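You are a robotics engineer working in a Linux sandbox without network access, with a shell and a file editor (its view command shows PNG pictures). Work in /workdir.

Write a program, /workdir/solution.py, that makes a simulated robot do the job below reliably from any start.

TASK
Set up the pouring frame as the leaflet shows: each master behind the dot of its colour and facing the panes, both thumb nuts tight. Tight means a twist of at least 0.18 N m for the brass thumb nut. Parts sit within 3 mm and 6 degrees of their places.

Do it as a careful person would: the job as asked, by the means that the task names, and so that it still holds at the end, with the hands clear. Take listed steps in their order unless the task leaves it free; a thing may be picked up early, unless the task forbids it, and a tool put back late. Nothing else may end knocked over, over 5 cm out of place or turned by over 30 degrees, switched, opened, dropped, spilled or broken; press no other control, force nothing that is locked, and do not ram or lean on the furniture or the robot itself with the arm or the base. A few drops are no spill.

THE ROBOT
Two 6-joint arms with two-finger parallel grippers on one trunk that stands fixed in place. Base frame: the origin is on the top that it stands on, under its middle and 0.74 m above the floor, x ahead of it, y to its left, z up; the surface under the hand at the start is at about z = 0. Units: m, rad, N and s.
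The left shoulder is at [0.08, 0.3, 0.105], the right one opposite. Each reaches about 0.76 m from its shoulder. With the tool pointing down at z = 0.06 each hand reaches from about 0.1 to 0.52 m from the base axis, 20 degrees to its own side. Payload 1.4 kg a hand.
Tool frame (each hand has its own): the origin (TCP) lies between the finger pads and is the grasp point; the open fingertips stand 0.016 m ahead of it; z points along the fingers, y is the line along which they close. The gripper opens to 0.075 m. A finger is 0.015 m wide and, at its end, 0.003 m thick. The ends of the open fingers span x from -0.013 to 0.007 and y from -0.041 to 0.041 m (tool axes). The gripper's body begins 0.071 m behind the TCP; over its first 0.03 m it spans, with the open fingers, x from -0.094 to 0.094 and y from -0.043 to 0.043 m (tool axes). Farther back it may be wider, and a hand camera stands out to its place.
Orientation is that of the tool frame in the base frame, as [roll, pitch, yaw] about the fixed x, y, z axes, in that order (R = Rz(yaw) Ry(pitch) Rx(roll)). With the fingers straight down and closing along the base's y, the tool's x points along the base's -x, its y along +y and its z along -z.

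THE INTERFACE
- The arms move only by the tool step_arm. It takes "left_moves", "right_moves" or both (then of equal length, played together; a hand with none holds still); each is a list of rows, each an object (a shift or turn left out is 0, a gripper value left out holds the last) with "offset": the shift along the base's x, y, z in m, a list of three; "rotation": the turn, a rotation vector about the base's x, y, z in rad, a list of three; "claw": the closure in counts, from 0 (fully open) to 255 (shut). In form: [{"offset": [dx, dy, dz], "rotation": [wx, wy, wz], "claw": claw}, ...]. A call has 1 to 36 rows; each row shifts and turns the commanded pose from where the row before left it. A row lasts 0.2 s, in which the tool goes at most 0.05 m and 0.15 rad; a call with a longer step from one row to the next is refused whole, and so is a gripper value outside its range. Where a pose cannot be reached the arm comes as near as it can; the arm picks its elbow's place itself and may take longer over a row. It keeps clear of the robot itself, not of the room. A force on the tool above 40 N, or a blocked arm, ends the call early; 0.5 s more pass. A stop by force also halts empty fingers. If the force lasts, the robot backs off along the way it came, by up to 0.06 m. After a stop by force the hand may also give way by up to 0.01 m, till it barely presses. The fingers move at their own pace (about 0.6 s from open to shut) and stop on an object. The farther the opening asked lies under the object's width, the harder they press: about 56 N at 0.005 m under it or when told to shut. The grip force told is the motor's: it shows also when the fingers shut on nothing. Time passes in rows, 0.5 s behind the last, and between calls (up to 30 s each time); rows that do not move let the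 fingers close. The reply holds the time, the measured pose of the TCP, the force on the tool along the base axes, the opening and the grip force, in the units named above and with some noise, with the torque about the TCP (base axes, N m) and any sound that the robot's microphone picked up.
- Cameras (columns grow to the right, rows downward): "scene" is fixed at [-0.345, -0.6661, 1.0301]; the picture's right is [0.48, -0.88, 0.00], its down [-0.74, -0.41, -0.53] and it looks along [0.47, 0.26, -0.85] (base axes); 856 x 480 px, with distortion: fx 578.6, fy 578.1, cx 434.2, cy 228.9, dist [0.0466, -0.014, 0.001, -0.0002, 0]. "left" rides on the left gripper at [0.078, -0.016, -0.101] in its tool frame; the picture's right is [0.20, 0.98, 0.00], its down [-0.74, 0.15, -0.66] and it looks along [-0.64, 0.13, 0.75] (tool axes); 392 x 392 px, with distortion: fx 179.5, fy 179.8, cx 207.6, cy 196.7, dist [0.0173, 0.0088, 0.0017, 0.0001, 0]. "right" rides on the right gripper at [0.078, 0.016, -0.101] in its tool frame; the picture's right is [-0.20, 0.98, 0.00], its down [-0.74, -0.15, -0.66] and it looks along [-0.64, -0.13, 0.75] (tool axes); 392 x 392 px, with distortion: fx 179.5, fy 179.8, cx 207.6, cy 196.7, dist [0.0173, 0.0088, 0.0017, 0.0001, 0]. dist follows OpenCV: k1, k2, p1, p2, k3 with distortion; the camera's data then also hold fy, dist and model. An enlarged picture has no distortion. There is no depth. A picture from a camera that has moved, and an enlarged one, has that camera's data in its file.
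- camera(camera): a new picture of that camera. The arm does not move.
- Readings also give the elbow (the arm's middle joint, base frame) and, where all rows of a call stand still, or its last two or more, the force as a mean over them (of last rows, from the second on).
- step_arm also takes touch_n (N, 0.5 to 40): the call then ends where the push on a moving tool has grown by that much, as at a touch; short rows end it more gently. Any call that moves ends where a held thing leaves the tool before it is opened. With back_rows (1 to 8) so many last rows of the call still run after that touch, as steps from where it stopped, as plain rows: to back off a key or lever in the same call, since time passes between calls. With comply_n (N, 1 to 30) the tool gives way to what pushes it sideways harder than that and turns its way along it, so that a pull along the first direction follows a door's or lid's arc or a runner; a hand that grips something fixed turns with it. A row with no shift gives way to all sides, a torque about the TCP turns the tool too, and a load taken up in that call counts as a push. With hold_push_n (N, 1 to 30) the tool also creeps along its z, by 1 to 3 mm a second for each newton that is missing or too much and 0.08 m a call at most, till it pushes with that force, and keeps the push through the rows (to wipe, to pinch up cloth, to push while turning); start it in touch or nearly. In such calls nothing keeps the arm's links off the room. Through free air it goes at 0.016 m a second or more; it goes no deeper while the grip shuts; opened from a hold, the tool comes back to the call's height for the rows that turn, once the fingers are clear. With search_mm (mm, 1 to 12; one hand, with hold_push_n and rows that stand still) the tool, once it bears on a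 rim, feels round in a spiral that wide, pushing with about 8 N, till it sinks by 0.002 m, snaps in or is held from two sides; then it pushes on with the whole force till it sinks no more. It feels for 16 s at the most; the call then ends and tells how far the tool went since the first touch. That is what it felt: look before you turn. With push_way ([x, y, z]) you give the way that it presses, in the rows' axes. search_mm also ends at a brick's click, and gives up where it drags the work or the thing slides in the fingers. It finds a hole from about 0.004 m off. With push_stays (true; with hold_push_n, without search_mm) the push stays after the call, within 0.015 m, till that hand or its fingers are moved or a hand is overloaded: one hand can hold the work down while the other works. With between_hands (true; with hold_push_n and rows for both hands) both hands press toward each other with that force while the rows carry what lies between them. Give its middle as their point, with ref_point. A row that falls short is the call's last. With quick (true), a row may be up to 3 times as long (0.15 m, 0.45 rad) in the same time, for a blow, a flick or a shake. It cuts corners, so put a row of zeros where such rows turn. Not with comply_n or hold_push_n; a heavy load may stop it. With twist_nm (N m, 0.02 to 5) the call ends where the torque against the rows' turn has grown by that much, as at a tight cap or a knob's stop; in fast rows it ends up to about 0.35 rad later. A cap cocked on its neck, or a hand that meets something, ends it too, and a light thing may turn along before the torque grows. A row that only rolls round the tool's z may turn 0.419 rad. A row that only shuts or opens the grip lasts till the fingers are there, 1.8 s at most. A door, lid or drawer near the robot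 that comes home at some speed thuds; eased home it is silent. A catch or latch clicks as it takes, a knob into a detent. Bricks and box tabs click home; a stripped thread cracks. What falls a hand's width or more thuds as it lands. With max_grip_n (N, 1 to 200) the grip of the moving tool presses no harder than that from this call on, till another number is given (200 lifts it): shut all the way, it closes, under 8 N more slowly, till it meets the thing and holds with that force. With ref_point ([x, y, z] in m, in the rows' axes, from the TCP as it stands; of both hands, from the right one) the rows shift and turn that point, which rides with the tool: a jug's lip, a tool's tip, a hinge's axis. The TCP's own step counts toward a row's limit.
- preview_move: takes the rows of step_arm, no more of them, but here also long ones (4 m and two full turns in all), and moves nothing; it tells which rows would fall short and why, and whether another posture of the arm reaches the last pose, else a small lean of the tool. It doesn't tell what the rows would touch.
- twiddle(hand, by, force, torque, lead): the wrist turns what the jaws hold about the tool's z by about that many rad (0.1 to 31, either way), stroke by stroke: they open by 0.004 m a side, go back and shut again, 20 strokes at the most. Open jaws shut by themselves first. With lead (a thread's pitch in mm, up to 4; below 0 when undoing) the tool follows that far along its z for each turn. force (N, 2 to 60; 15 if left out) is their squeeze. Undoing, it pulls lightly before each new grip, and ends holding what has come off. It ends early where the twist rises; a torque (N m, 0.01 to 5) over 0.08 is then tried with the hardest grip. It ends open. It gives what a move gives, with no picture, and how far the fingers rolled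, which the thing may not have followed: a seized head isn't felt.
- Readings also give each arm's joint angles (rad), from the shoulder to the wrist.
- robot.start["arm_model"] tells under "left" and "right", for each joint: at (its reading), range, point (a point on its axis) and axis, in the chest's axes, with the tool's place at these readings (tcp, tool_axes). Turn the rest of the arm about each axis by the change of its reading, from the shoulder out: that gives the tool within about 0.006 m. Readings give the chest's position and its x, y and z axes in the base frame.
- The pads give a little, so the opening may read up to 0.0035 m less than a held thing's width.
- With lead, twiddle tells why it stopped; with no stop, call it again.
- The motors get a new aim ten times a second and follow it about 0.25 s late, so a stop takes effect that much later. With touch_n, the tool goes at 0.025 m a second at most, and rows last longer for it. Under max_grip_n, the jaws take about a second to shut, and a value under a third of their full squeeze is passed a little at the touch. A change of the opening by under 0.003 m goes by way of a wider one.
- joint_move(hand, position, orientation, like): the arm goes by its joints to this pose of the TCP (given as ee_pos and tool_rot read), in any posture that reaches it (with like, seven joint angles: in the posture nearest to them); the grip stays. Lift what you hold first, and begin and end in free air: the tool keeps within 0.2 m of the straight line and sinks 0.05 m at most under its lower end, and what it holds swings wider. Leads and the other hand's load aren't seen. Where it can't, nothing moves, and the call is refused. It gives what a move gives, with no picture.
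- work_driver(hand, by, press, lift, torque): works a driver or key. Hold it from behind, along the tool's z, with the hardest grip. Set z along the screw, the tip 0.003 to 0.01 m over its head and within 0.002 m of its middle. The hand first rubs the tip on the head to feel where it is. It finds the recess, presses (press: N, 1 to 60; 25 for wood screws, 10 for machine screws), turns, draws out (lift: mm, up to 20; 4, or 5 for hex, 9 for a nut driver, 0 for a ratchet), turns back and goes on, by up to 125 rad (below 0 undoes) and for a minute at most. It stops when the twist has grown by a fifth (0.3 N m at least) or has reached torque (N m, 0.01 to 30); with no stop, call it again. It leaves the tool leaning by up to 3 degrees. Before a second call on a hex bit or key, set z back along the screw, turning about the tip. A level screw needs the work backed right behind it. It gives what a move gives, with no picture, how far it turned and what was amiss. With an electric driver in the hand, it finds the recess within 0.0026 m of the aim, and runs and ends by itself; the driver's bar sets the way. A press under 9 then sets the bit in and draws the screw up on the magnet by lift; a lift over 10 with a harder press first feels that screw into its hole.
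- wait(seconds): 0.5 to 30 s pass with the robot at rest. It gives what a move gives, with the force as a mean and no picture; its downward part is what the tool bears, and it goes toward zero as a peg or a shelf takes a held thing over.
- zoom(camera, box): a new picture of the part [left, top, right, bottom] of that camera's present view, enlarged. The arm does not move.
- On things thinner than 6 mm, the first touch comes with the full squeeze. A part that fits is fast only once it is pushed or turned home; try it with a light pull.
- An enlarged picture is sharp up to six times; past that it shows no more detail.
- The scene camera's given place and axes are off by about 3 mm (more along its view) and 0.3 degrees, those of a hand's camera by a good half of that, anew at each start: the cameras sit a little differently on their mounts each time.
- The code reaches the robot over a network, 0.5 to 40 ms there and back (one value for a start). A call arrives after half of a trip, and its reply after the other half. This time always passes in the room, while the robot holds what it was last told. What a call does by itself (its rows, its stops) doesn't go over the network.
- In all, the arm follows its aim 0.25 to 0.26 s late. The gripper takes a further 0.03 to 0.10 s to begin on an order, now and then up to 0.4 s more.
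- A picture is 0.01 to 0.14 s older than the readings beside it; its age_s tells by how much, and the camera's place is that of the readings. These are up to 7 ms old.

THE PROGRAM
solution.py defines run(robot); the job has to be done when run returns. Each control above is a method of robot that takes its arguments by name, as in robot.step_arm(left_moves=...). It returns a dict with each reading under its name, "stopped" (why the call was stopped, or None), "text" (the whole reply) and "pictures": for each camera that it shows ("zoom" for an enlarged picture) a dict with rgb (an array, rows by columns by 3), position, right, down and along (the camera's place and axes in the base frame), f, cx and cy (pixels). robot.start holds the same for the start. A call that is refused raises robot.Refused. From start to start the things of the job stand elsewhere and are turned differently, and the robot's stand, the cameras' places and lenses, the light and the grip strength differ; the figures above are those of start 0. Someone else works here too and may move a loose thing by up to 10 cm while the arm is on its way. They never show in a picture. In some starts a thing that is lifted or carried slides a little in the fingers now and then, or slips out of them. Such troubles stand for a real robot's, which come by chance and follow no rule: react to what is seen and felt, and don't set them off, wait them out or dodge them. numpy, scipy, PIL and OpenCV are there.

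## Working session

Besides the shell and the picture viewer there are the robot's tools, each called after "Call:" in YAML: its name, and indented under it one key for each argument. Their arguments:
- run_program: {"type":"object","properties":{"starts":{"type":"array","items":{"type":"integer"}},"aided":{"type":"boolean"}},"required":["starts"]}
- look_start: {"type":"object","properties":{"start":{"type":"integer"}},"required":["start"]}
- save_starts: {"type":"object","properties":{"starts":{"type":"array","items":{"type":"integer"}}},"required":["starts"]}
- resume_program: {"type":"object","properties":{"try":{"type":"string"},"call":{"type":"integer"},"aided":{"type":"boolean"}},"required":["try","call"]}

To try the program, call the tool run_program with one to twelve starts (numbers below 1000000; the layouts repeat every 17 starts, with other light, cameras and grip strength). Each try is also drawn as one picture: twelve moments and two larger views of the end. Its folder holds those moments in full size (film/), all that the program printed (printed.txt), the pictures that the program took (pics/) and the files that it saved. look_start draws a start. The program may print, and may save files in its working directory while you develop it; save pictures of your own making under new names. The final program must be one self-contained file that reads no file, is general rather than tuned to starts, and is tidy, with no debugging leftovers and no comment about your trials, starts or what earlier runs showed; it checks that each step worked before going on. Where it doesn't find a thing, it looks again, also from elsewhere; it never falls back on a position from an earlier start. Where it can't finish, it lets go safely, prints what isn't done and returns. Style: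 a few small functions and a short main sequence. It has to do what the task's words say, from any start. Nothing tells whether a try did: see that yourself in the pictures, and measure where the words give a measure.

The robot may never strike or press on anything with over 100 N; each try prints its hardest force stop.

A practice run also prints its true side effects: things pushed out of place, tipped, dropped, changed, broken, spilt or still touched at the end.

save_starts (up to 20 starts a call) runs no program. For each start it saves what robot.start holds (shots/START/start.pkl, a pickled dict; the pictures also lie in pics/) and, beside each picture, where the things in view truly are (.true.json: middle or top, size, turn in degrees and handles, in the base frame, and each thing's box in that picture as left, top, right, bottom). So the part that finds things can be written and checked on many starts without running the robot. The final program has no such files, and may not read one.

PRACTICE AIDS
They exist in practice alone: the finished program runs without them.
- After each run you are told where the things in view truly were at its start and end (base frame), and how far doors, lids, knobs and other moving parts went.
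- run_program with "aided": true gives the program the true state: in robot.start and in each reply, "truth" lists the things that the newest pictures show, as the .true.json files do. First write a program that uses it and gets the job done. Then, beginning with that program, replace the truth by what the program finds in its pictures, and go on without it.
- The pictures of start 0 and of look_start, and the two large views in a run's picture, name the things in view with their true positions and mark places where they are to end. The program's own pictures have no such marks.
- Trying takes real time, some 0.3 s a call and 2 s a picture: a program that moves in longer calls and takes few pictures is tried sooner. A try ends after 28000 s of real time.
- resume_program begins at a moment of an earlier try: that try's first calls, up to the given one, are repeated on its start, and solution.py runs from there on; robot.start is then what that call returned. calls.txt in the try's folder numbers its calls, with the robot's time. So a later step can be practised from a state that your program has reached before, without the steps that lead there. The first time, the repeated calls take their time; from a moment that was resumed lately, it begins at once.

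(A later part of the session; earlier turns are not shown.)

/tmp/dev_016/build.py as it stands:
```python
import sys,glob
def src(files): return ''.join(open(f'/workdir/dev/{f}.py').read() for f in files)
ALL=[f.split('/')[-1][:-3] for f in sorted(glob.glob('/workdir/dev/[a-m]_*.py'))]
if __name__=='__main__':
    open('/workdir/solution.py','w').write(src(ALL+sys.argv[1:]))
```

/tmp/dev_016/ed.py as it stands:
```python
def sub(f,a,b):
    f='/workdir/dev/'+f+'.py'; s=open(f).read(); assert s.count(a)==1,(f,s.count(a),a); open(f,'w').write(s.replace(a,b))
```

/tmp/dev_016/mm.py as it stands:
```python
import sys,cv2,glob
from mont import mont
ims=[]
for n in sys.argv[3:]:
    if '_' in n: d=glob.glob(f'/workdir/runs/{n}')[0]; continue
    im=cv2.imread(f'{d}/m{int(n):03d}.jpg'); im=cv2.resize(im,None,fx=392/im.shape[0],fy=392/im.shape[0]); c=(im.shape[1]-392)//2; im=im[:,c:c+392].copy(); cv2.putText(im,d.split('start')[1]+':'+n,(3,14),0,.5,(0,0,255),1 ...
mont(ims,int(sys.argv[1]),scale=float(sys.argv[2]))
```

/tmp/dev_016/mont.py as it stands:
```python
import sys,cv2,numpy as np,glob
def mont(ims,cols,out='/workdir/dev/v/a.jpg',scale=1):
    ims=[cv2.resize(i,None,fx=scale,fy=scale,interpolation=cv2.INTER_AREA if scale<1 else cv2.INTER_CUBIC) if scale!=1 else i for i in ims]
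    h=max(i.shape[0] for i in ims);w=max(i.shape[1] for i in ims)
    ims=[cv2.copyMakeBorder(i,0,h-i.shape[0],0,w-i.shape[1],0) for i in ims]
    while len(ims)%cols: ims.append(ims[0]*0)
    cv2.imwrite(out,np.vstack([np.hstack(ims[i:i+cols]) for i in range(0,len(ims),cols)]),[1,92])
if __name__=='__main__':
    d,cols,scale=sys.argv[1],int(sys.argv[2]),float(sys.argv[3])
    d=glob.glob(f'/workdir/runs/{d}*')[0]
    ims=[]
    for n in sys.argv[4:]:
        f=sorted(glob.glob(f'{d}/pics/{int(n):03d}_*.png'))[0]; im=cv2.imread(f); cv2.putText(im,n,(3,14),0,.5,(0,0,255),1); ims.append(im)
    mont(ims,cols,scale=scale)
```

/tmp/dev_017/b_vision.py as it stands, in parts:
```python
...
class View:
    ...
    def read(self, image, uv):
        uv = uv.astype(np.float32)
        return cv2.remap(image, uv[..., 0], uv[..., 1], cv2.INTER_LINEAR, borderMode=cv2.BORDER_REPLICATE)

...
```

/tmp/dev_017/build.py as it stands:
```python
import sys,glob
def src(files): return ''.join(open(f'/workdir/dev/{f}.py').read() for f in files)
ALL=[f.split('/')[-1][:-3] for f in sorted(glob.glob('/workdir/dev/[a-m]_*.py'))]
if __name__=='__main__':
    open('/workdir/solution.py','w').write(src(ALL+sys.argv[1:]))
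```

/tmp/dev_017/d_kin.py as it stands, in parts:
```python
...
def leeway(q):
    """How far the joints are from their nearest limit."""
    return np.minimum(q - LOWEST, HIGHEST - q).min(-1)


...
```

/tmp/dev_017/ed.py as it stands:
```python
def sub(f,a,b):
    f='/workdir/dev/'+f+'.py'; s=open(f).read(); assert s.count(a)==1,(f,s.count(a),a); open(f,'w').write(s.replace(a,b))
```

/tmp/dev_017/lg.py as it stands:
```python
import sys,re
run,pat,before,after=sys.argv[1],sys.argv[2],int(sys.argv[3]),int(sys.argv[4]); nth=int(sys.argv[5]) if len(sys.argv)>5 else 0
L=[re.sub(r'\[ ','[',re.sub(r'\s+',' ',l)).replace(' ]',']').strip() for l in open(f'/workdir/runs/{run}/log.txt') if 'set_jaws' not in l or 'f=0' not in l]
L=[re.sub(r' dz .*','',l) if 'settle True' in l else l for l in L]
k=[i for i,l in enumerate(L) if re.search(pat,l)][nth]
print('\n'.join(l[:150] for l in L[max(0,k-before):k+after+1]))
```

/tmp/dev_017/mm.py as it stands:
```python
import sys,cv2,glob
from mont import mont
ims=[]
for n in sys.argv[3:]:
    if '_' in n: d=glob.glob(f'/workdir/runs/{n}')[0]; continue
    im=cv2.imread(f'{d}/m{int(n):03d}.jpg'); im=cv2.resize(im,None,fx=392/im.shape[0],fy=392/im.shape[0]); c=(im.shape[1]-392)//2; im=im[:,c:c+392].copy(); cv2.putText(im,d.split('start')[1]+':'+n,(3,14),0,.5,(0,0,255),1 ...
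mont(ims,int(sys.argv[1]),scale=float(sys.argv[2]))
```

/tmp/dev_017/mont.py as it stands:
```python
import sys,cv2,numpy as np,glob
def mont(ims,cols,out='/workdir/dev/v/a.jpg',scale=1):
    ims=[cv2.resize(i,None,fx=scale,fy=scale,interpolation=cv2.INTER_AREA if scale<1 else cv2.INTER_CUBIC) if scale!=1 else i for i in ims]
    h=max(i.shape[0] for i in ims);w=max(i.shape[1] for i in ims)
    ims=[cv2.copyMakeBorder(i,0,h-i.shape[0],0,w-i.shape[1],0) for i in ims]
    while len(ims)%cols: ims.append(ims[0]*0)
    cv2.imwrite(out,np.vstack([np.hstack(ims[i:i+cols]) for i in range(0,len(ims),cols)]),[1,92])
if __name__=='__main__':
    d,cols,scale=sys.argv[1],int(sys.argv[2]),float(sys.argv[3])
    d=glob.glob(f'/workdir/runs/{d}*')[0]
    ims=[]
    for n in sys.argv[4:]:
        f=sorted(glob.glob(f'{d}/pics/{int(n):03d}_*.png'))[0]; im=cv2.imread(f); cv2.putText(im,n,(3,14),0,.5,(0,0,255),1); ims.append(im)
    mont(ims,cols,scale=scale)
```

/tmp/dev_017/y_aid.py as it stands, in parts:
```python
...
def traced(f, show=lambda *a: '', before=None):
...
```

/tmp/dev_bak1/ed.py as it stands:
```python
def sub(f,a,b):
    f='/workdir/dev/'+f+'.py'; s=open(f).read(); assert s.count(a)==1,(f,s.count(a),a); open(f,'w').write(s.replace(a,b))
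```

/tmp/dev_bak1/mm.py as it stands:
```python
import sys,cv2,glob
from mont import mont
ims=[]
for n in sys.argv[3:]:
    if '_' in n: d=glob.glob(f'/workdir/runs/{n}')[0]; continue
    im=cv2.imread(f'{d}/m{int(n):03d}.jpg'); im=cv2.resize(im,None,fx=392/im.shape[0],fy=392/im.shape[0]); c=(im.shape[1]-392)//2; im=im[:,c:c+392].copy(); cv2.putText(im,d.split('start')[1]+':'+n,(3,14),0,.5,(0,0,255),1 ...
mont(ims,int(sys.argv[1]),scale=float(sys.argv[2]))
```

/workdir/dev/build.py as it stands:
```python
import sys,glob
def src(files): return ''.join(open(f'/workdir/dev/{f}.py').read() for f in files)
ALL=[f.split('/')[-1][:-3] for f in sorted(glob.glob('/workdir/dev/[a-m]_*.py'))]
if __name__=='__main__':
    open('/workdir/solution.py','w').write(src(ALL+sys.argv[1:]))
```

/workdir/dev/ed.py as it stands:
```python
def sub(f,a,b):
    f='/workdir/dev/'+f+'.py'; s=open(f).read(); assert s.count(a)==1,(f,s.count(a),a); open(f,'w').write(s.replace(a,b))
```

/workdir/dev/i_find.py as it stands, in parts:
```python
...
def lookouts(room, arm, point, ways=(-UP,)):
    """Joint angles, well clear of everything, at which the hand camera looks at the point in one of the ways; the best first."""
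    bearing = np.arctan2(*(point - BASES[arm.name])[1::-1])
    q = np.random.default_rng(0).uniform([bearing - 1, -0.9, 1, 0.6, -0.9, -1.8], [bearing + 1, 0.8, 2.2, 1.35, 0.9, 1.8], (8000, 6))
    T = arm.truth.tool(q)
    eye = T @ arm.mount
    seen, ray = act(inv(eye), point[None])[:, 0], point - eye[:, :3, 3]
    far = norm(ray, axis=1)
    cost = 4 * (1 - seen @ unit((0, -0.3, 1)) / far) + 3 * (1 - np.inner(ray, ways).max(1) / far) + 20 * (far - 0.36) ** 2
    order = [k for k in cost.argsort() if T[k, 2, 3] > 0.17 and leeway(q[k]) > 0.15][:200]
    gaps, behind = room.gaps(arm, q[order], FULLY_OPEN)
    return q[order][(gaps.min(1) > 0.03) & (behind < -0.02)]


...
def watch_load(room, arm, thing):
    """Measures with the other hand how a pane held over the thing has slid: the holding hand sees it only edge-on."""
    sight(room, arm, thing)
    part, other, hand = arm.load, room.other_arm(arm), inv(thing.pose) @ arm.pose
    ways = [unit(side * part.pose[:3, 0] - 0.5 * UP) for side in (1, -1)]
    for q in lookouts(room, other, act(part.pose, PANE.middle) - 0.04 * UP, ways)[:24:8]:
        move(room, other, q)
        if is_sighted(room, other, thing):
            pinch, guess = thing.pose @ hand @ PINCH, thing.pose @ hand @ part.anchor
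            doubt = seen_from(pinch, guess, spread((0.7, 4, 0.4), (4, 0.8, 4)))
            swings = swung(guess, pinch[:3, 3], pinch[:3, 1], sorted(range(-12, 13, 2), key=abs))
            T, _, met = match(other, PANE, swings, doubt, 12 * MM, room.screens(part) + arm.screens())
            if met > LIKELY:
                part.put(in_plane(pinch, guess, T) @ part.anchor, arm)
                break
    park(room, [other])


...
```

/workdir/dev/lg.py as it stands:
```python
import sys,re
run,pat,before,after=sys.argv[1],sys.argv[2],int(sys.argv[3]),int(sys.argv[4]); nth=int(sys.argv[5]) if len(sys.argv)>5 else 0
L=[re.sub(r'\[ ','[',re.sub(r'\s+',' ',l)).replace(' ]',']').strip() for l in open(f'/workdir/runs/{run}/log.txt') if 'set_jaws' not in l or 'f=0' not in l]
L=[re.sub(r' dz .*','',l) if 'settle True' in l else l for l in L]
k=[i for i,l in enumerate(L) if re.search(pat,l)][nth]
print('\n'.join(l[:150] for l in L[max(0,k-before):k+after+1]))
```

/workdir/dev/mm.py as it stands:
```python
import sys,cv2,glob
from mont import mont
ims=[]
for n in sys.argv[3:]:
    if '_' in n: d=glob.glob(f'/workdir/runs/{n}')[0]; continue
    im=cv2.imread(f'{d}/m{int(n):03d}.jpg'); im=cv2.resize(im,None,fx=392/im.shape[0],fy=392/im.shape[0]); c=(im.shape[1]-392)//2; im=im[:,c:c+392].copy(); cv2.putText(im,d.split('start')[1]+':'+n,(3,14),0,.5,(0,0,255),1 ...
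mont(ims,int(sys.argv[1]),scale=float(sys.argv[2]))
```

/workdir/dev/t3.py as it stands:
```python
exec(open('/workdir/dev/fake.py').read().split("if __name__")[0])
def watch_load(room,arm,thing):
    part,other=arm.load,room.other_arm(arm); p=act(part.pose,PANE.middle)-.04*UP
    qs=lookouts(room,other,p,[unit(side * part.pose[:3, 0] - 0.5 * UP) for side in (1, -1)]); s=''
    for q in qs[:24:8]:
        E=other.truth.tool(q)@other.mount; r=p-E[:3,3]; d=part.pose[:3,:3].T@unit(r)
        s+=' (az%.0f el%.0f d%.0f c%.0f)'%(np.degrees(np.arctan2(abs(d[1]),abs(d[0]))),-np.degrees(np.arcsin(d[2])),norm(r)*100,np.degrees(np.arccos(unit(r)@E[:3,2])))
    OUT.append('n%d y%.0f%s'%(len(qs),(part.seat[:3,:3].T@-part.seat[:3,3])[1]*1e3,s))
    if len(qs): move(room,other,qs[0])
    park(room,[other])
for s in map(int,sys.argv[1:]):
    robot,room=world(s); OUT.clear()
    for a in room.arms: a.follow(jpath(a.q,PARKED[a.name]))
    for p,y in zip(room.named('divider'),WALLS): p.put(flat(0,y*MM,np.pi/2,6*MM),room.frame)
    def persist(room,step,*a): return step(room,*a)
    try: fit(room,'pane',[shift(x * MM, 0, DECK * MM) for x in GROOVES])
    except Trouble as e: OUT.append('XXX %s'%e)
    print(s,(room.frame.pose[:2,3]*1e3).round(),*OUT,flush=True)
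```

```bash
cd /workdir/dev; python3 - <<'E'
from ed import sub
sub('i_find','uniform([bearing - 1, -0.9, 1, 0.6, -0.9, -1.8], [bearing + 1, 0.8, 2.2, 1.35, 0.9, 1.8], (8000, 6))','uniform([bearing - 1, -0.9, 0.6, 0.4, -1, -1.8], [bearing + 1, 1.0, 2.2, 1.35, 1, 1.8], (20000, 6))')
sub('i_find','ways)[:24:8]','ways)[:3]')
sub('i_find','leeway(q[k]) > 0.15][:200]','leeway(q[k]) > 0.15][:300]')
s=open('t3.py').read().replace('qs[:24:8]','qs[:2]'); open('t3.py','w').write(s)
E
(python3 t3.py 0 3 4 5 6 7 8 > /tmp/a.txt 2>&1 &); python3 t3.py 14 15 16 17 34 51 68 > /tmp/b.txt 2>&1; sleep 15; cat /tmp/a.txt /tmp/b.txt
```

```text
0 [ 260. -265.] pa:R15 n14 y22 (az44 el45 d42 c17) (az44 el40 d36 c32) pa:R29 n9 y69 (az52 el33 d37 c30) (az54 el35 d38 c31)
3 [331.  64.] pa:R22 n77 y-29 (az15 el27 d31 c24) (az21 el30 d35 c23) pa:R22 n110 y-29 (az5 el32 d35 c24) (az11 el33 d34 c13)
4 [346. 177.] pa:R37 n54 y-32 (az0 el37 d32 c29) (az11 el32 d30 c25) pa:R37 n95 y-32 (az1 el34 d34 c27) (az10 el29 d32 c24)
5 [290.  46.] pa:R22 n52 y-29 (az14 el47 d34 c14) (az26 el25 d30 c22) pa:R22 n3 y21 (az48 el30 d36 c34) (az51 el26 d32 c23)
6 [312.  89.] pa:R29 n77 y-31 (az8 el30 d31 c21) (az10 el35 d33 c30) pa:R22 n33 y-29 (az27 el35 d33 c27) (az20 el33 d29 c28)
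7 [322.  76.] pa:R22 n50 y-29 (az19 el28 d29 c24) (az25 el31 d33 c24) pa:R29 n97 y-31 (az8 el29 d32 c22) (az9 el30 d31 c11)
14 [330. 171.] pa:R37 n28 y-32 (az3 el24 d30 c10) (az4 el41 d32 c14) pa:R37 n73 y-32 (az5 el36 d33 c28) (az3 el27 d33 c11)
15 [357. -26.] pa:R22 n59 y21 (az13 el40 d39 c18) (az23 el26 d34 c22) pa:R22 n120 y-29 (az9 el37 d39 c18) (az21 el32 d40 c16)
16 [307. 158.] pa:R29 n10 y-31 (az20 el35 d31 c39) (az4 el36 d31 c40) pa:L37 n61 y-32 (az18 el45 d37 c24) (az31 el32 d35 c13)
17 [ 270. -264.] pa:R15 n11 y22 (az51 el30 d40 c25) (az49 el39 d43 c28) pa:R29 n9 y70 (az53 el31 d40 c26) (az51 el39 d42 c27)
34 [ 273. -266.] pa:R29 n15 y70 (az47 el45 d42 c18) (az48 el44 d42 c7) pa:R22 n7 y71 (az54 el22 d42 c12) (az54 el49 d47 c21)
51 [ 254. -272.] pa:R29 n9 y70 (az44 el44 d40 c20) (az49 el48 d45 c23) pa:R22 n6 y71 (az51 el48 d45 c23) (az49 el36 d41 c36)
68 [ 286. -251.] pa:R22 n21 y21 (az43 el38 d41 c27) (az43 el42 d35 c32) pa:R15 n9 y22 (az51 el43 d44 c20) (az54 el39 d43 c5)
```

```bash
cd /workdir/dev; python3 - <<'E'
from ed import sub
sub('i_find','leeway(q[k]) > 0.15][:300]','leeway(q[k]) > 0.15][:500]')
sub('y_aid',"confirm = traced(confirm","watch_load = traced(watch_load, lambda r, room, arm, thing: 't %s' % LAST.get('time_s'), lambda *a: '  watch t %s' % LAST.get('time_s'))\nconfirm = traced(confirm")
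E
cd ..; python3 dev/build.py z_util y_aid; python3 -c "import ast;ast.parse(open('solution.py').read())"
```

```text
(no output)
```

Call:
run_program:
  starts: [34,37,47,48,50,53]
  aided: true

```text
start 34: the program ran to its end; ended at 798 s after 349 calls; force stops 0; side effects: none; picture: runs/019_start34/film.png
truly, at the start (base frame, m): pouring frame middle [0.26, -0.265, 0.056], turned -87.0 degrees; brass sprue former middle [0.051, -0.441, 0.011], turned -60.0 degrees; silver signet master middle [0.263, -0.589, 0.026], turned -86.0 degrees; brass sprue former middle [0.106, -0.666, 0.011], turned 41.0 degrees; gold band master middle [0.257, -0.501, 0.025], turned -86.0 degrees; brass sprue former middle [0.422, -0.74, 0.011], turned -14.0 degrees; copper stone master middle [0.267, -0.633, 0.029], turned -86.0 degrees; brass sprue former middle [0.048, -0.511, 0.011], turned -15.0 degrees; teal heart master middle [0.26, -0.545, 0.025], turned -86.0 degrees; aluminium divider middle [0.273, -0.068, 0.044], turned 6.0 degrees; aluminium divider middle [0.328, -0.062, 0.044], turned 6.0 degrees; aluminium divider middle [0.382, -0.056, 0.044], turned 6.0 degrees; clear pane middle [0.355, -0.584, 0.04], turned -90.0 degrees; clear pane middle [0.397, -0.585, 0.04], turned -90.0 degrees; blue top plate middle [0.378, -0.325, 0.005], turned -98.0 degrees; brass thumb nut middle [0.216, -0.706, 0.008], turned -89.0 degrees
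truly, at the end (base frame, m): pouring frame middle [0.26, -0.265, 0.056], turned -87.0 degrees; brass sprue former middle [0.264, -0.34, 0.02], turned -149.0 degrees; silver signet master middle [0.263, -0.589, 0.026], turned -86.0 degrees; brass sprue former middle [0.259, -0.24, 0.02], turned 29.0 degrees; gold band master middle [0.257, -0.501, 0.025], turned -86.0 degrees; brass sprue former middle [0.374, -0.785, 0.008], turned 147.0 degrees; copper stone master middle [0.267, -0.633, 0.029], turned -86.0 degrees; brass sprue former middle [0.257, -0.19, 0.02], turned -117.0 degrees; teal heart master middle [0.26, -0.545, 0.025], turned -86.0 degrees; aluminium divider middle [0.382, -0.056, 0.044], turned 6.0 degrees; clear pane middle [0.355, -0.584, 0.04], turned -90.0 degrees; clear pane middle [0.397, -0.585, 0.04], turned -90.0 degrees; blue top plate middle [0.378, -0.325, 0.005], turned -98.0 degrees; brass thumb nut middle [0.216, -0.706, 0.008], turned -89.0 degrees; brass thumb nut middle [0.265, -0.721, 0.008], turned -31.0 degrees; green signet pattern middle [0.212, 0.525, 0.026], turned 0.0 degrees
Trying again, as the colours on the frame are not clear.
Trying again, as the fingers missed the former.
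Trying again, as the former slipped out of the fingers.
Trying again, as no hand can bring the former to its place.
Trying again, as no hand can bring the former to its place.
Trying again, as no hand can bring the former to its place.
Trying again, as no hand can bring the former to its place.
Not done: the four formers and the steps after it, as no hand can bring the former to its place.

start 37: the program ran to its end; ended at 2042 s after 1190 calls; force stops 0; side effects: none; picture: runs/019_start37/film.png
truly, at the start (base frame, m): pouring frame middle [0.331, 0.064, 0.056], turned -95.0 degrees; brass sprue former middle [0.323, -0.41, 0.011], turned 168.0 degrees; silver signet master middle [0.317, -0.232, 0.026], turned -90.0 degrees; brass sprue former middle [0.408, -0.428, 0.011], turned 30.0 degrees; gold band master middle [0.317, -0.144, 0.025], turned -90.0 degrees; brass sprue former middle [0.119, -0.136, 0.011], turned -43.0 degrees; copper stone master middle [0.317, -0.276, 0.029], turned -90.0 degrees; brass sprue former middle [0.531, -0.251, 0.011], turned 89.0 degrees; teal heart master middle [0.317, -0.188, 0.025], turned -90.0 degrees; aluminium divider middle [0.254, 0.296, 0.044], turned -18.0 degrees; aluminium divider middle [0.306, 0.279, 0.044], turned -18.0 degrees; aluminium divider middle [0.358, 0.262, 0.044], turned -18.0 degrees; clear pane middle [0.397, -0.213, 0.04], turned -87.0 degrees; clear pane middle [0.439, -0.21, 0.04], turned -87.0 degrees; blue top plate middle [0.432, 0.038, 0.005], turned -88.0 degrees; brass thumb nut middle [0.238, -0.367, 0.008], turned 64.0 degrees
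truly, at the end (base frame, m): pouring frame middle [0.331, 0.064, 0.056], turned -95.0 degrees; brass sprue former middle [0.333, 0.09, 0.02], turned -122.0 degrees; brass sprue former middle [0.329, 0.04, 0.02], turned 146.0 degrees; brass sprue former middle [0.325, -0.011, 0.02], turned -32.0 degrees; aluminium divider middle [0.335, 0.114, 0.046], turned -95.0 degrees; aluminium divider middle [0.331, 0.064, 0.046], turned -95.0 degrees; aluminium divider middle [0.327, 0.014, 0.046], turned -95.0 degrees; clear pane middle [0.345, 0.064, 0.051], turned -95.0 degrees; clear pane middle [0.317, 0.065, 0.051], turned -95.0 degrees; blue top plate middle [0.331, 0.064, 0.091], turned -95.0 degrees; brass thumb nut middle [0.34, 0.173, 0.104], turned -96.0 degrees; brass thumb nut middle [0.322, -0.044, 0.104], turned -4.0 degrees; brass strainer middle [0.19, -0.545, 0.024], turned -90.0 degrees; valve plunger middle [0.238, -0.545, 0.035], turned -90.0 degrees; red seal bush middle [0.238, -0.593, 0.024], turned -90.0 degrees; valve parts board middle [0.262, -0.569, 0.01], turned -90.0 degrees
The pouring frame is set up.

start 47: the program ran to its end; ended at 1818 s after 1088 calls; force stops 0; side effects: none; picture: runs/019_start47/film.png
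truly, at the start (base frame, m): pouring frame middle [0.302, -0.229, 0.056], turned -100.0 degrees; brass sprue former middle [0.183, -0.348, 0.011], turned -62.0 degrees; silver signet master middle [0.215, -0.53, 0.026], turned -100.0 degrees; brass sprue former middle [0.265, -0.67, 0.011], turned -136.0 degrees; gold band master middle [0.23, -0.443, 0.025], turned -100.0 degrees; brass sprue former middle [0.192, -0.151, 0.011], turned -21.0 degrees; copper stone master middle [0.207, -0.573, 0.029], turned -100.0 degrees; brass sprue former middle [0.23, -0.723, 0.011], turned -153.0 degrees; teal heart master middle [0.222, -0.486, 0.025], turned -100.0 degrees; aluminium divider middle [0.272, -0.051, 0.044], turned 2.0 degrees; aluminium divider middle [0.327, -0.049, 0.044], turned 2.0 degrees; aluminium divider middle [0.382, -0.046, 0.044], turned 2.0 degrees; clear pane middle [0.409, -0.54, 0.04], turned -93.0 degrees; clear pane middle [0.451, -0.542, 0.04], turned -93.0 degrees; blue top plate middle [0.45, -0.232, 0.005], turned -87.0 degrees; brass thumb nut middle [0.184, -0.652, 0.008], turned -60.0 degrees
truly, at the end (base frame, m): pouring frame middle [0.302, -0.228, 0.056], turned -100.0 degrees; silver signet master middle [0.314, -0.156, 0.043], turned 82.0 degrees; teal heart master middle [0.291, -0.302, 0.042], turned 81.0 degrees; aluminium divider middle [0.31, -0.179, 0.046], turned -100.0 degrees; clear pane middle [0.287, -0.225, 0.051], turned 80.0 degrees; clear pane middle [0.316, -0.232, 0.051], turned 81.0 degrees; blue top plate middle [0.302, -0.228, 0.091], turned 81.0 degrees; brass thumb nut middle [0.283, -0.336, 0.104], turned -17.0 degrees; brass thumb nut middle [0.32, -0.121, 0.104], turned -42.0 degrees; master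 board middle [0.195, -0.504, 0.007], turned -100.0 degrees; green signet pattern middle [0.262, 0.495, 0.026], turned 0.0 degrees; green signet pattern middle [0.262, 0.575, 0.026], turned 0.0 degrees; green signet pattern middle [0.262, 0.455, 0.026], turned 0.0 degrees; pattern board middle [0.282, 0.535, 0.007], turned -90.0 degrees; brass strainer middle [0.19, -0.845, 0.024], turned -90.0 degrees; valve plunger middle [0.238, -0.845, 0.035], turned -90.0 degrees
The pouring frame is set up.

start 48: the program ran to its end; ended at 1255 s after 699 calls; force stops 0; side effects: none; picture: runs/019_start48/film.png
truly, at the start (base frame, m): pouring frame middle [0.33, 0.171, 0.056], turned -92.0 degrees; brass sprue former middle [0.507, -0.139, 0.011], turned -141.0 degrees; silver signet master middle [0.3, -0.096, 0.026], turned -93.0 degrees; brass sprue former middle [0.061, -0.164, 0.011], turned -115.0 degrees; gold band master middle [0.305, -0.009, 0.025], turned -93.0 degrees; brass sprue former middle [0.497, 0.013, 0.011], turned -115.0 degrees; copper stone master middle [0.298, -0.14, 0.029], turned -93.0 degrees; brass sprue former middle [0.448, -0.297, 0.011], turned 174.0 degrees; teal heart master middle [0.303, -0.052, 0.025], turned -93.0 degrees; aluminium divider middle [0.249, 0.378, 0.044], turned -21.0 degrees; aluminium divider middle [0.3, 0.359, 0.044], turned -21.0 degrees; clear pane middle [0.385, -0.091, 0.04], turned -95.0 degrees; clear pane middle [0.427, -0.095, 0.04], turned -95.0 degrees; blue top plate middle [0.473, 0.205, 0.005], turned -91.0 degrees; brass thumb nut middle [0.241, -0.265, 0.008], turned 68.0 degrees; brass thumb nut middle [0.279, -0.206, 0.008], turned -106.0 degrees
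truly, at the end (base frame, m): pouring frame middle [0.33, 0.171, 0.056], turned -92.0 degrees; brass sprue former middle [0.332, 0.246, 0.02], turned -128.0 degrees; silver signet master middle [0.332, 0.246, 0.043], turned -92.0 degrees; brass sprue former middle [0.326, 0.096, 0.02], turned -73.0 degrees; gold band master middle [0.33, 0.196, 0.042], turned -92.0 degrees; brass sprue former middle [0.311, 0.157, 0.024], turned -139.0 degrees; copper stone master middle [0.285, 0.168, 0.017], turned -112.0 degrees; teal heart master middle [0.326, 0.096, 0.042], turned -93.0 degrees; aluminium divider middle [0.226, 0.138, 0.003], turned -80.0 degrees; aluminium divider middle [0.33, 0.171, 0.046], turned -92.0 degrees; aluminium divider middle [0.332, 0.221, 0.046], turned -92.0 degrees; clear pane middle [0.385, -0.091, 0.04], turned -95.0 degrees; clear pane middle [0.427, -0.095, 0.04], turned -95.0 degrees; blue top plate middle [0.473, 0.205, 0.005], turned -91.0 degrees; brass thumb nut middle [0.241, -0.265, 0.008], turned 68.0 degrees; brass thumb nut middle [0.279, -0.206, 0.008], turned -106.0 degrees
Trying again, as the fingers missed the former.
Trying again, as the fingers missed the former.
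Trying again, as the fingers missed the former.
Trying again, as the fingers missed the former.
Trying again, as the divider slipped out of the fingers.
Trying again, as the divider lies too flat to be picked up.
Trying again, as the divider lies too flat to be picked up.
Trying again, as the divider lies too flat to be picked up.
Trying again, as the divider lies too flat to be picked up.
Not done: the three dividers and the steps after it, as the divider lies too flat to be picked up.

start 50: the program ran to its end; ended at 2032 s after 1104 calls; force stops 0; side effects: none; picture: runs/019_start50/film.png
truly, at the start (base frame, m): pouring frame middle [0.307, 0.158, 0.056], turned -97.0 degrees; brass sprue former middle [0.347, -0.208, 0.011], turned -111.0 degrees; silver signet master middle [0.187, -0.017, 0.026], turned -96.0 degrees; brass sprue former middle [0.218, 0.275, 0.011], turned 160.0 degrees; gold band master middle [0.196, 0.07, 0.025], turned -96.0 degrees; brass sprue former middle [0.294, -0.141, 0.011], turned -108.0 degrees; copper stone master middle [0.182, -0.061, 0.029], turned -96.0 degrees; teal heart master middle [0.192, 0.026, 0.025], turned -96.0 degrees; aluminium divider middle [0.204, 0.409, 0.044], turned -9.0 degrees; aluminium divider middle [0.258, 0.4, 0.044], turned -9.0 degrees; aluminium divider middle [0.313, 0.391, 0.044], turned -9.0 degrees; clear pane middle [0.433, -0.108, 0.04], turned -79.0 degrees; clear pane middle [0.475, -0.099, 0.04], turned -79.0 degrees; blue top plate middle [0.417, 0.154, 0.005], turned -94.0 degrees; brass thumb nut middle [0.344, -0.125, 0.008], turned -58.0 degrees; brass thumb nut middle [0.211, -0.179, 0.008], turned 171.0 degrees
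truly, at the end (base frame, m): pouring frame middle [0.307, 0.158, 0.056], turned -97.0 degrees; silver signet master middle [0.316, 0.233, 0.043], turned -97.0 degrees; brass sprue former middle [0.304, 0.133, 0.02], turned 32.0 degrees; aluminium divider middle [0.307, 0.158, 0.046], turned -97.0 degrees; aluminium divider middle [0.313, 0.208, 0.046], turned -97.0 degrees; aluminium divider middle [0.301, 0.109, 0.046], turned -97.0 degrees; clear pane middle [0.293, 0.161, 0.051], turned -97.0 degrees; clear pane middle [0.321, 0.157, 0.051], turned -97.0 degrees; blue top plate middle [0.307, 0.157, 0.091], turned 83.0 degrees; brass thumb nut middle [0.293, 0.05, 0.104], turned -131.0 degrees; brass thumb nut middle [0.321, 0.266, 0.104], turned -157.0 degrees; wax runner middle [0.279, 0.504, 0.009], turned -70.0 degrees; divider board middle [0.258, 0.4, 0.008], turned -99.0 degrees; wax runner middle [0.279, 0.605, 0.009], turned -90.0 degrees
The pouring frame is set up.

start 53: the program ran to its end; ended at 2019 s after 1150 calls; force stops 0; side effects: none; picture: runs/019_start53/film.png
truly, at the start (base frame, m): pouring frame middle [0.339, 0.187, 0.056], turned -90.0 degrees; brass sprue former middle [0.109, 0.024, 0.011], turned -154.0 degrees; silver signet master middle [0.316, -0.117, 0.026], turned -90.0 degrees; brass sprue former middle [0.259, 0.034, 0.011], turned 39.0 degrees; gold band master middle [0.316, -0.029, 0.025], turned -90.0 degrees; brass sprue former middle [0.314, 0.03, 0.011], turned 122.0 degrees; brass sprue former middle [0.078, -0.093, 0.011], turned -65.0 degrees; teal heart master middle [0.316, -0.073, 0.025], turned -90.0 degrees; aluminium divider middle [0.3, 0.391, 0.044], turned 4.0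 degrees; aluminium divider middle [0.355, 0.395, 0.044], turned 4.0 degrees; aluminium divider middle [0.41, 0.399, 0.044], turned 4.0 degrees; clear pane middle [0.404, -0.101, 0.04], turned -72.0 degrees; clear pane middle [0.444, -0.088, 0.04], turned -72.0 degrees; blue top plate middle [0.46, 0.182, 0.005], turned -90.0 degrees; brass thumb nut middle [0.386, -0.25, 0.008], turned -51.0 degrees; brass thumb nut middle [0.2, -0.166, 0.008], turned -74.0 degrees
truly, at the end (base frame, m): pouring frame middle [0.339, 0.187, 0.056], turned -90.0 degrees; silver signet master middle [0.337, 0.261, 0.043], turned 91.0 degrees; brass sprue former middle [0.339, 0.212, 0.02], turned 97.0 degrees; gold band master middle [0.339, 0.213, 0.042], turned -93.0 degrees; brass sprue former middle [0.339, 0.262, 0.02], turned -165.0 degrees; brass sprue former middle [0.339, 0.163, 0.02], turned 13.0 degrees; aluminium divider middle [0.339, 0.237, 0.046], turned -90.0 degrees; aluminium divider middle [0.339, 0.187, 0.046], turned -90.0 degrees; aluminium divider middle [0.339, 0.137, 0.046], turned -90.0 degrees; clear pane middle [0.325, 0.188, 0.051], turned -90.0 degrees; clear pane middle [0.353, 0.187, 0.051], turned -90.0 degrees; blue top plate middle [0.339, 0.187, 0.091], turned -90.0 degrees; brass thumb nut middle [0.339, 0.078, 0.104], turned -26.0 degrees; brass thumb nut middle [0.339, 0.296, 0.104], turned -3.0 degrees; wax runner middle [0.279, 0.504, 0.009], turned -70.0 degrees; wax runner middle [0.279, 0.605, 0.009], turned -90.0 degrees
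The pouring frame is set up.
```

```bash
cd /workdir; python3 dev/lg.py 019_start34 'missed' 12 22 0 | grep -v "found [a-z]"; echo ......; python3 dev/lg.py 019_start34 'slipped' 14 3 0 | grep -v "found [a-z]"
```

```text
settle True t=443 miss [-0.2 -0.3 -0.1 0.1 -0.8 -0.3]
NOTE {'right hand out of reach, approached as far as the arm can': "row 2 (row 2: the arm would meet the robot's body; short by 0.004 m and 0.0 rad)"}
NOTE {'right hand out of reach, approached as far as the arm can': "row 1 (row 1: the arm would meet the robot's body; short by 0.006 m and 0.0 rad)"}
NOTE {'right hand out of reach, approached as far as the arm can': "row 1 (row 1: the arm would meet the robot's body; short by 0.004 m and 0.0 rad)"}
NOTE {'right hand out of reach, approached as far as the arm can': "row 1 (row 1: the arm would meet the robot's body; short by 0.005 m and 0.0 rad)"}
NOTE {'right hand out of reach, approached as far as the arm can': "row 1 (row 1: the arm would meet the robot's body; short by 0.005 m and 0.0 rad)"}
NOTE {'right hand out of reach, approached as far as the arm can': "row 1 (row 1: the arm would meet the robot's body; short by 0.004 m and 0.0 rad)"}
NOTE {'right hand out of reach, approached as far as the arm can': "row 1 (row 1: the arm would meet the robot's body; short by 0.004 m and 0.0 rad)"}
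NOTE {'right hand out of reach, approached as far as the arm can': "row 1 (row 1: the arm would meet the robot's body; short by 0.005 m and 0.0 rad)"}
NOTE {'right hand out of reach, approached as far as the arm can': "row 1 (row 1: the arm would meet the robot's body; short by 0.004 m and 0.0 rad)"}
NOTE {'right hand out of reach, approached as far as the arm can': "row 1 (row 1: the arm would meet the robot's body; short by 0.004 m and 0.0 rad)"}
settle False t=450 miss [-0.1 -0. -0.1 -1. -0.4 4.2] dz +5.7 +5.3 +4.3 +4.3 +4.3 +4.3 +4.3 +4.2 +4.2 +4.2
!! TROUBLE the fingers missed the former in pick t 452.8
#95 right FORMER met 1.00 [-0.2 0.6 0. -0.6 0.4 1.2] at [52. -444. 12.]
look_again t 458.0
== former [0.1 -0.67 0.] right lean 0 w 16 at [0. 0. 14.] t 458.0
#96 right FORMER met 0.92 [-0.3 0.5 -0.4 3.2 -2.1 1.9] at [108. -669. 13.]
settle True t=476 miss [0.1 -0.1 -0.1 0.4 0.3 0.5]
#97 right FORMER met 0.76 [-0.1 0.4 -0.2 -0.2 0. 1.8] at [107. -669. 13.]
settle True t=479 miss [0.1 0.1 -0.2 0. 0.5 -0.6]
settle True t=481 miss [0.3 0.1 0. -0.4 -0.7 -0.1]
set_jaws 0.0 -> 14.3 f=56
#98 right FORMER met 0.90 [-0.1 1.3 -0. -1.2 -0.2 1.3] at [107. -669. 44.]
locate_load former true-believed [-4.7 1.96 -2.98] tilt 0 span 22/22.3 at [-170. -393. 44.]
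......
settle True t=615 miss [-0. -0.2 0.2 -0.3 -0.2 0.1]
push lag [-0.17 0.12 0.6] on frame [-0.11 75.1 10.93]
push lag [0.25 -0.02 3.02] on frame [0.25 74.97 8.02]
push lag [0.25 0.08 3.02] on frame [0.25 75.08 8.02]
#121 right FRAME met 0.75 [-0.2 -0. 0.3 0.5 -1.3 0.6] at [263. -270. 18.]
#122 right FORMER met 0.92 [-0.1 -0.1 -0.7 -0.5 -0. -0.1] at [262. -195. 20.]
confirm former true-believed [0.92 -0.44 0.1] tilt 0 span 22/22.1 at [0. 75. 20.] mytilt 0.2
== former [0.42 -0.75 0.] right lean 45 w 16 at [0. 0. 17.] t 621.4
#123 right FORMER met 0.95 [-0.1 0.3 0.2 2.1 -0.2 1.4] at [424. -746. 12.]
settle True t=639 miss [0.2 0.1 -0.2 0.2 0.4 1.1]
#124 right FORMER met 0.85 [-0.2 -0.1 0.1 0. -1. 3.3] at [424. -747. 14.]
settle True t=642 miss [0.2 0.1 -0. 0.6 0.5 -0.]
settle True t=645 miss [-0.2 0.1 0.2 0.3 0.7 -0.6]
set_jaws 0.0 -> 14.6 f=56
!! TROUBLE the former slipped out of the fingers in pick t 648.6
TRUTH brass sprue former [0.374, -0.785, 0.008] 90 147.0
STOP stopped in row 1 (right hand): the held thing left the tool; the commanded pose is now the measured one
NOTE {'stopped in row 1 (right hand)': 'the held thing left the tool; the commanded pose is now the measured one'}
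```

```bash
cd /workdir; grep -E "^== former|TROUBLE" runs/019_start48/log.txt | cut -c1-120; grep NOTE runs/019_start48/log.txt | sed 's/.*row [0-9]*: //; s/short.*//' | uniq -c; python3 dev/lg.py 019_start48 '== divider' 0 40 2 | grep -v "found [a-z]"
```

```text
== former [ 0.05 -0.17  0.  ] right lean 15 w 16 at [ 0.  0. 15.] t 438.4
!! TROUBLE the fingers missed the former in pick t 464.7
== former [ 0.44 -0.31  0.  ] right lean 30 w 16 at [ 0.  0. 16.] t 473.5
== former [ 0.05 -0.17  0.  ] right lean 15 w 16 at [ 0.  0. 15.] t 526.5
!! TROUBLE the fingers missed the former in pick t 555.8
== former [ 0.06 -0.17  0.  ] right lean 23 w 16 at [ 0.  0. 16.] t 565.4
!! TROUBLE the fingers missed the former in pick t 609.4
== former [0.5 0.  0. ] left lean 30 w 16 at [ 0.  0. 16.] t 630.7
== former [ 0.5  -0.15  0.  ] right lean 38 w 16 at [ 0.  0. 17.] t 696.8
== former [ 0.05 -0.17  0.  ] right lean 22 w 16 at [ 0.  0. 16.] t 763.6
!! TROUBLE the fingers missed the former in pick t 794.5
== former [ 0.05 -0.17  0.  ] left lean 38 w 16 at [ 0.  0. 17.] t 805.1
!! TROUBLE the divider slipped out of the fingers in move t 1208.2
!! TROUBLE the divider lies too flat to be picked up in fit_one t 1230.2
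!! TROUBLE the divider lies too flat to be picked up in fit_one t 1234.9
!! TROUBLE the divider lies too flat to be picked up in fit_one t 1236.5
!! TROUBLE the divider lies too flat to be picked up in fit_one t 1238.1
!! TROUBLE the divider lies too flat to be picked up in fit_one t 1239.6
      1 joint 4 at its end (1 is at the shoulder); 
     40 the arm would meet the robot's body; 
      1   NOTE {'heard': 'thud', 'stopped in row 30 (left hand)': 'the held thing left the tool; the commanded pose is now the measured one'}
== divider [0.2 0.39 0.] left lean 0 w 6 at [0. 0. 66.] t 1181.1
#188 left DIVIDER_BOARD met 0.98 [-0.2 -0.1 0. 0.4 -0.7 -0.3] at [253. 374. 6.]
settle True t=1194 miss [-0.1 0.1 -0.1 -0.4 -0.2 -0.4]
#189 left DIVIDER_BOARD met 0.96 [0. -0.1 -0.2 0.8 -0.3 0.2] at [254. 373. 7.]
settle True t=1195 miss [-0.2 0.1 -0.2 -0.3 -0.4 -0.5]
settle True t=1197 miss [0. -0.3 -0.1 0.3 0.3 0.2]
set_jaws 0.0 -> 5.0 f=51
#190 left DIVIDER met 0.85 [0.3 -0.1 -0.1 0. 0.2 1.1] at [202. 392. 77.]
locate_load divider true-believed [-0.09 2.09 -0.59] tilt 0 span 80/79.8 at [-141. 220. 77.]
put_in frame [0. -50. 6.]
STOP stopped in row 30 (left hand): the held thing left the tool; the commanded pose is now the measured one
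NOTE {'heard': 'thud', 'stopped in row 30 (left hand)': 'the held thing left the tool; the commanded pose is now the measured one'}
!! TROUBLE the divider slipped out of the fingers in move t 1208.2
TRUTH brass sprue former [0.311, 0.157, 0.024] 101 -139.0
TRUTH copper stone master [0.285, 0.168, 0.017] 105 -112.0
TRUTH aluminium divider [0.226, 0.138, 0.003] 90 -80.0
#191 left DIVIDER_BOARD met 0.79 [0. -0.1 0.2 -0.5 1.1 -2.1] at [254. 375. 5.]
#192 left DIVIDER met 0.24 [0. 0.1 0. 0.1 0.5 -0.] at [202. 393. 42.]
#193 left DIVIDER_BOARD met 0.82 [0.1 -1.1 0.3 -0.4 1.1 -1.7] at [254. 375. 5.]
#194 left DIVIDER met 0.34 [0.2 -0.2 -0.1 -0. 1.1 -0.] at [201. 394. 42.]
#195 left DIVIDER_BOARD met 0.77 [0. -0.1 -0.3 0.7 -0.7 -0.8] at [254. 374. 6.]
#196 left DIVIDER met 0.09 [-0.4 0.2 -0. 0. 1.1 -0.] at [203. 393. 43.]
#197 left DIVIDER met 0.09 tilt 90 at [392. 278. 3.]
#198 left DIVIDER met 0.84 tilt 92 at [223. 133. -4.]
look_again t 1230.2
!! TROUBLE the divider lies too flat to be picked up in fit_one t 1230.2
```

```bash
cd /workdir; for s in 37 47 50 53; do echo "-- $s"; awk '/^== pane/{p=1} /^== plate/{p=0} p' runs/019_start$s/log.txt | sed -E 's/ +/ /g; s/\[ /[/g' | awk '/^==/{print substr($0,1,70)} /watch t/{w=1} /watch_load/{w=0;n=1} w&&/#/{print substr($0,1,62)} n&&/locate_load/{print substr($0,1,75);n=0} /push/{split($0,a,/[] []+/); printf "%d/%d ", a[12], a[6]} /confirm/{print "\n" substr($0,1,60)}'; done
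```

```text
-- 37
== pane [0.45 -0.19 0. ] right lean 30 w 4 at [0. 25. 64.] t 959.2
 #182 right FRAME met 0.90 [-0.2 0.1 -0.3 -0.3 -2.6 1.3] at [3
 #183 left FRAME met 0.97 [0.1 0. -0.2 -1.3 -1.1 -1.8] at [334
 #184 left PANE met 0.66 tilt 2 at [323. 71. 139.]
 #185 left FRAME met 0.96 [-0. -0.3 -0. 0.7 0.1 -0. ] at [336.
 #186 left PANE met 0.73 tilt 1 at [324. 72. 140.]
 locate_load pane true-believed [-0.22 0.76 2.34] tilt 1 span 73/72.0 at [-
0/0 0/0 0/1 0/1 0/0 0/1 0/3 0/3 0/3 0/3 0/3 0/4 
 confirm pane true-believed [0.2 -0.2 0.26] tilt 0 span 70/7
== pane [0.41 -0.2 0.01] right lean 30 w 4 at [0. 25. 64.] t 1068.3
 #196 right FRAME met 0.86 [-0.3 0.2 0.1 -1.2 -0.2 1.5] at [33
 #197 left FRAME met 0.94 [-0.2 -0.2 -0. -0.8 -2. 0.4] at [335
 #198 left PANE met 0.36 tilt 7 at [355. 69. 130.]
 #199 left FRAME met 0.95 [0.1 0.1 0.1 -0.4 0.4 -2.4] at [335.
 #200 left PANE met 0.71 tilt 3 at [356. 67. 134.]
 locate_load pane true-believed [-0.6 2.88 8.37] tilt 2 span 74/76.2 at [16
0/1 0/2 0/5 0/0 0/0 0/4 0/1 0/5 0/0 0/4 0/-1 0/1 
 confirm pane true-believed [-0.27 1.34 0.33] tilt 0 span 70
-- 47
== pane [0.39 -0.55 0.01] right lean 23 w 4 at [0. 25. 63.] t 891.8
 #221 right FRAME met 0.80 [-0.2 0. 0. 0. -0.5 2.3] at [291. -
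 #222 left FRAME met 0.97 [0.1 0. 0. -0.6 0.1 -0.7] at [290. -
 #223 left PANE met 0.92 tilt 1 at [278. -237. 169.]
 locate_load pane true-believed [0.59 2.28 -0.22] tilt 0 span 71/72.9 at [-
0/2 0/8 0/0 0/1 0/1 0/1 0/0 0/0 0/0 0/1 0/4 0/4 
 confirm pane true-believed [0.21 0.52 0.26] tilt 0 span 70/
== pane [0.44 -0.55 0.01] right lean 23 w 4 at [0. 25. 63.] t 980.7
 #233 right FRAME met 0.82 [-0.1 0. -0. 0.1 -0.4 1.5] at [291.
 #234 left FRAME met 0.95 [0.1 0. -0.1 -1.6 0. -0.4] at [289. 
 #235 left PANE met 0.96 tilt 0 at [307. -240. 172.]
 locate_load pane true-believed [0.19 0.39 0.9 ] tilt 0 span 70/71.2 at [14
0/0 0/0 0/0 0/0 0/0 0/0 0/1 0/1 0/4 0/4 
 confirm pane true-believed [-0.04 -0.47 0.33] tilt 0 span 7
-- 50
== pane [0.44 -0.09 0. ] left lean 30 w 4 at [-0. -25. 64.] t 1133.0
 #181 left FRAME met 0.90 [0.3 0.1 0.1 0.2 1.1 1.1] at [298. 1
 #182 right FRAME met 0.93 [-0. -0.2 -0. 0.2 0.5 0.9] at [298.
 #183 right PANE met 0.32 tilt 7 at [284. 168. 151.]
 #184 right FRAME met 0.92 [-0.1 -0.2 -0.2 1.5 -0.7 0. ] at [2
 #185 right PANE met 0.90 tilt 1 at [285. 169. 142.]
 locate_load pane true-believed [0.22 0.76 0.6 ] tilt 1 span 71/73.1 at [-1
0/0 0/-1 0/0 0/-1 0/0 0/0 0/1 0/0 0/3 0/3 
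 confirm pane true-believed [0.05 1.21 0.04] tilt 0 span 70/
== pane [0.48 -0.08 0.01] left lean 38 w 4 at [-0. -25. 64.] t 1223.4
 #195 left FRAME met 0.92 [0.2 -0.2 0. 1.3 0.6 1. ] at [299. 1
 #196 right FRAME met 0.91 [-0. -0.2 -0.1 1.3 0. 0.6] at [299.
 #197 right PANE met 0.94 tilt 1 at [314. 166. 140.]
 locate_load pane true-believed [0.76 0.84 0.49] tilt 1 span 73/74.5 at [14
0/0 0/0 0/0 0/0 0/1 0/1 0/2 0/2 0/2 0/3 0/3 
 confirm pane true-believed [0.6 0.6 0.09] tilt 0 span 70/70
-- 53
== pane [0.41 -0.1 0.01] left lean 23 w 4 at [-0. -25. 63.] t 1029.7
 #193 left FRAME met 0.97 [0.2 -0.1 0.1 0.2 1.2 1.5] at [340. 
 #194 right FRAME met 0.98 [-0.1 -0.2 -0. -1. 0.8 0.1] at [339
 #195 right PANE met 0.71 tilt 1 at [325. 187. 143.]
 locate_load pane true-believed [0.07 1.33 0.19] tilt 1 span 70/70.5 at [-1
0/2 0/8 0/9 0/9 0/8 0/0  #200 left FRAME met 0.92 [0.2 -0.1 0.1 0.1 1.3 1.5] at [340. 
 #201 right FRAME met 0.97 [-0.1 -0.1 0. -0.9 0.5 0.1] at [339
 #202 right PANE met 0.93 tilt 4 at [325. 191. 140.]
 locate_load pane true-believed [0.46 0.28 0.12] tilt 4 span 85/86.2 at [-1
0/-1 0/-1 0/0 0/0 0/0 0/0 0/1 0/0 0/4 
 confirm pane true-believed [0.34 0.95 0.03] tilt 0 span 70/
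== pane [0.44 -0.09 0.01] left lean 30 w 4 at [-0. -25. 64.] t 1179.7
 #212 left FRAME met 0.95 [0.2 0. 0. 0.4 0.9 0.8] at [340. 188
 #213 right FRAME met 0.95 [-0.1 -0.1 -0. -0.7 -0.1 -0.2] at [
 #214 right PANE met 0.99 tilt 1 at [354. 187. 143.]
 locate_load pane true-believed [0.47 0.06 0.75] tilt 0 span 71/72.0 at [15
0/1 0/1 0/0 0/1 0/0 0/0 0/1 0/2 0/2 0/3 0/4 
 confirm pane true-believed [-0.34 -0.14 0.09] tilt 0 span 7
```

```bash
cd /workdir; python3 dev/mm.py 4 0.9 019_start37 184 186 198 200 019_start50 183 185 019_start53 195 019_start47 223
```

```text
(no output)
```

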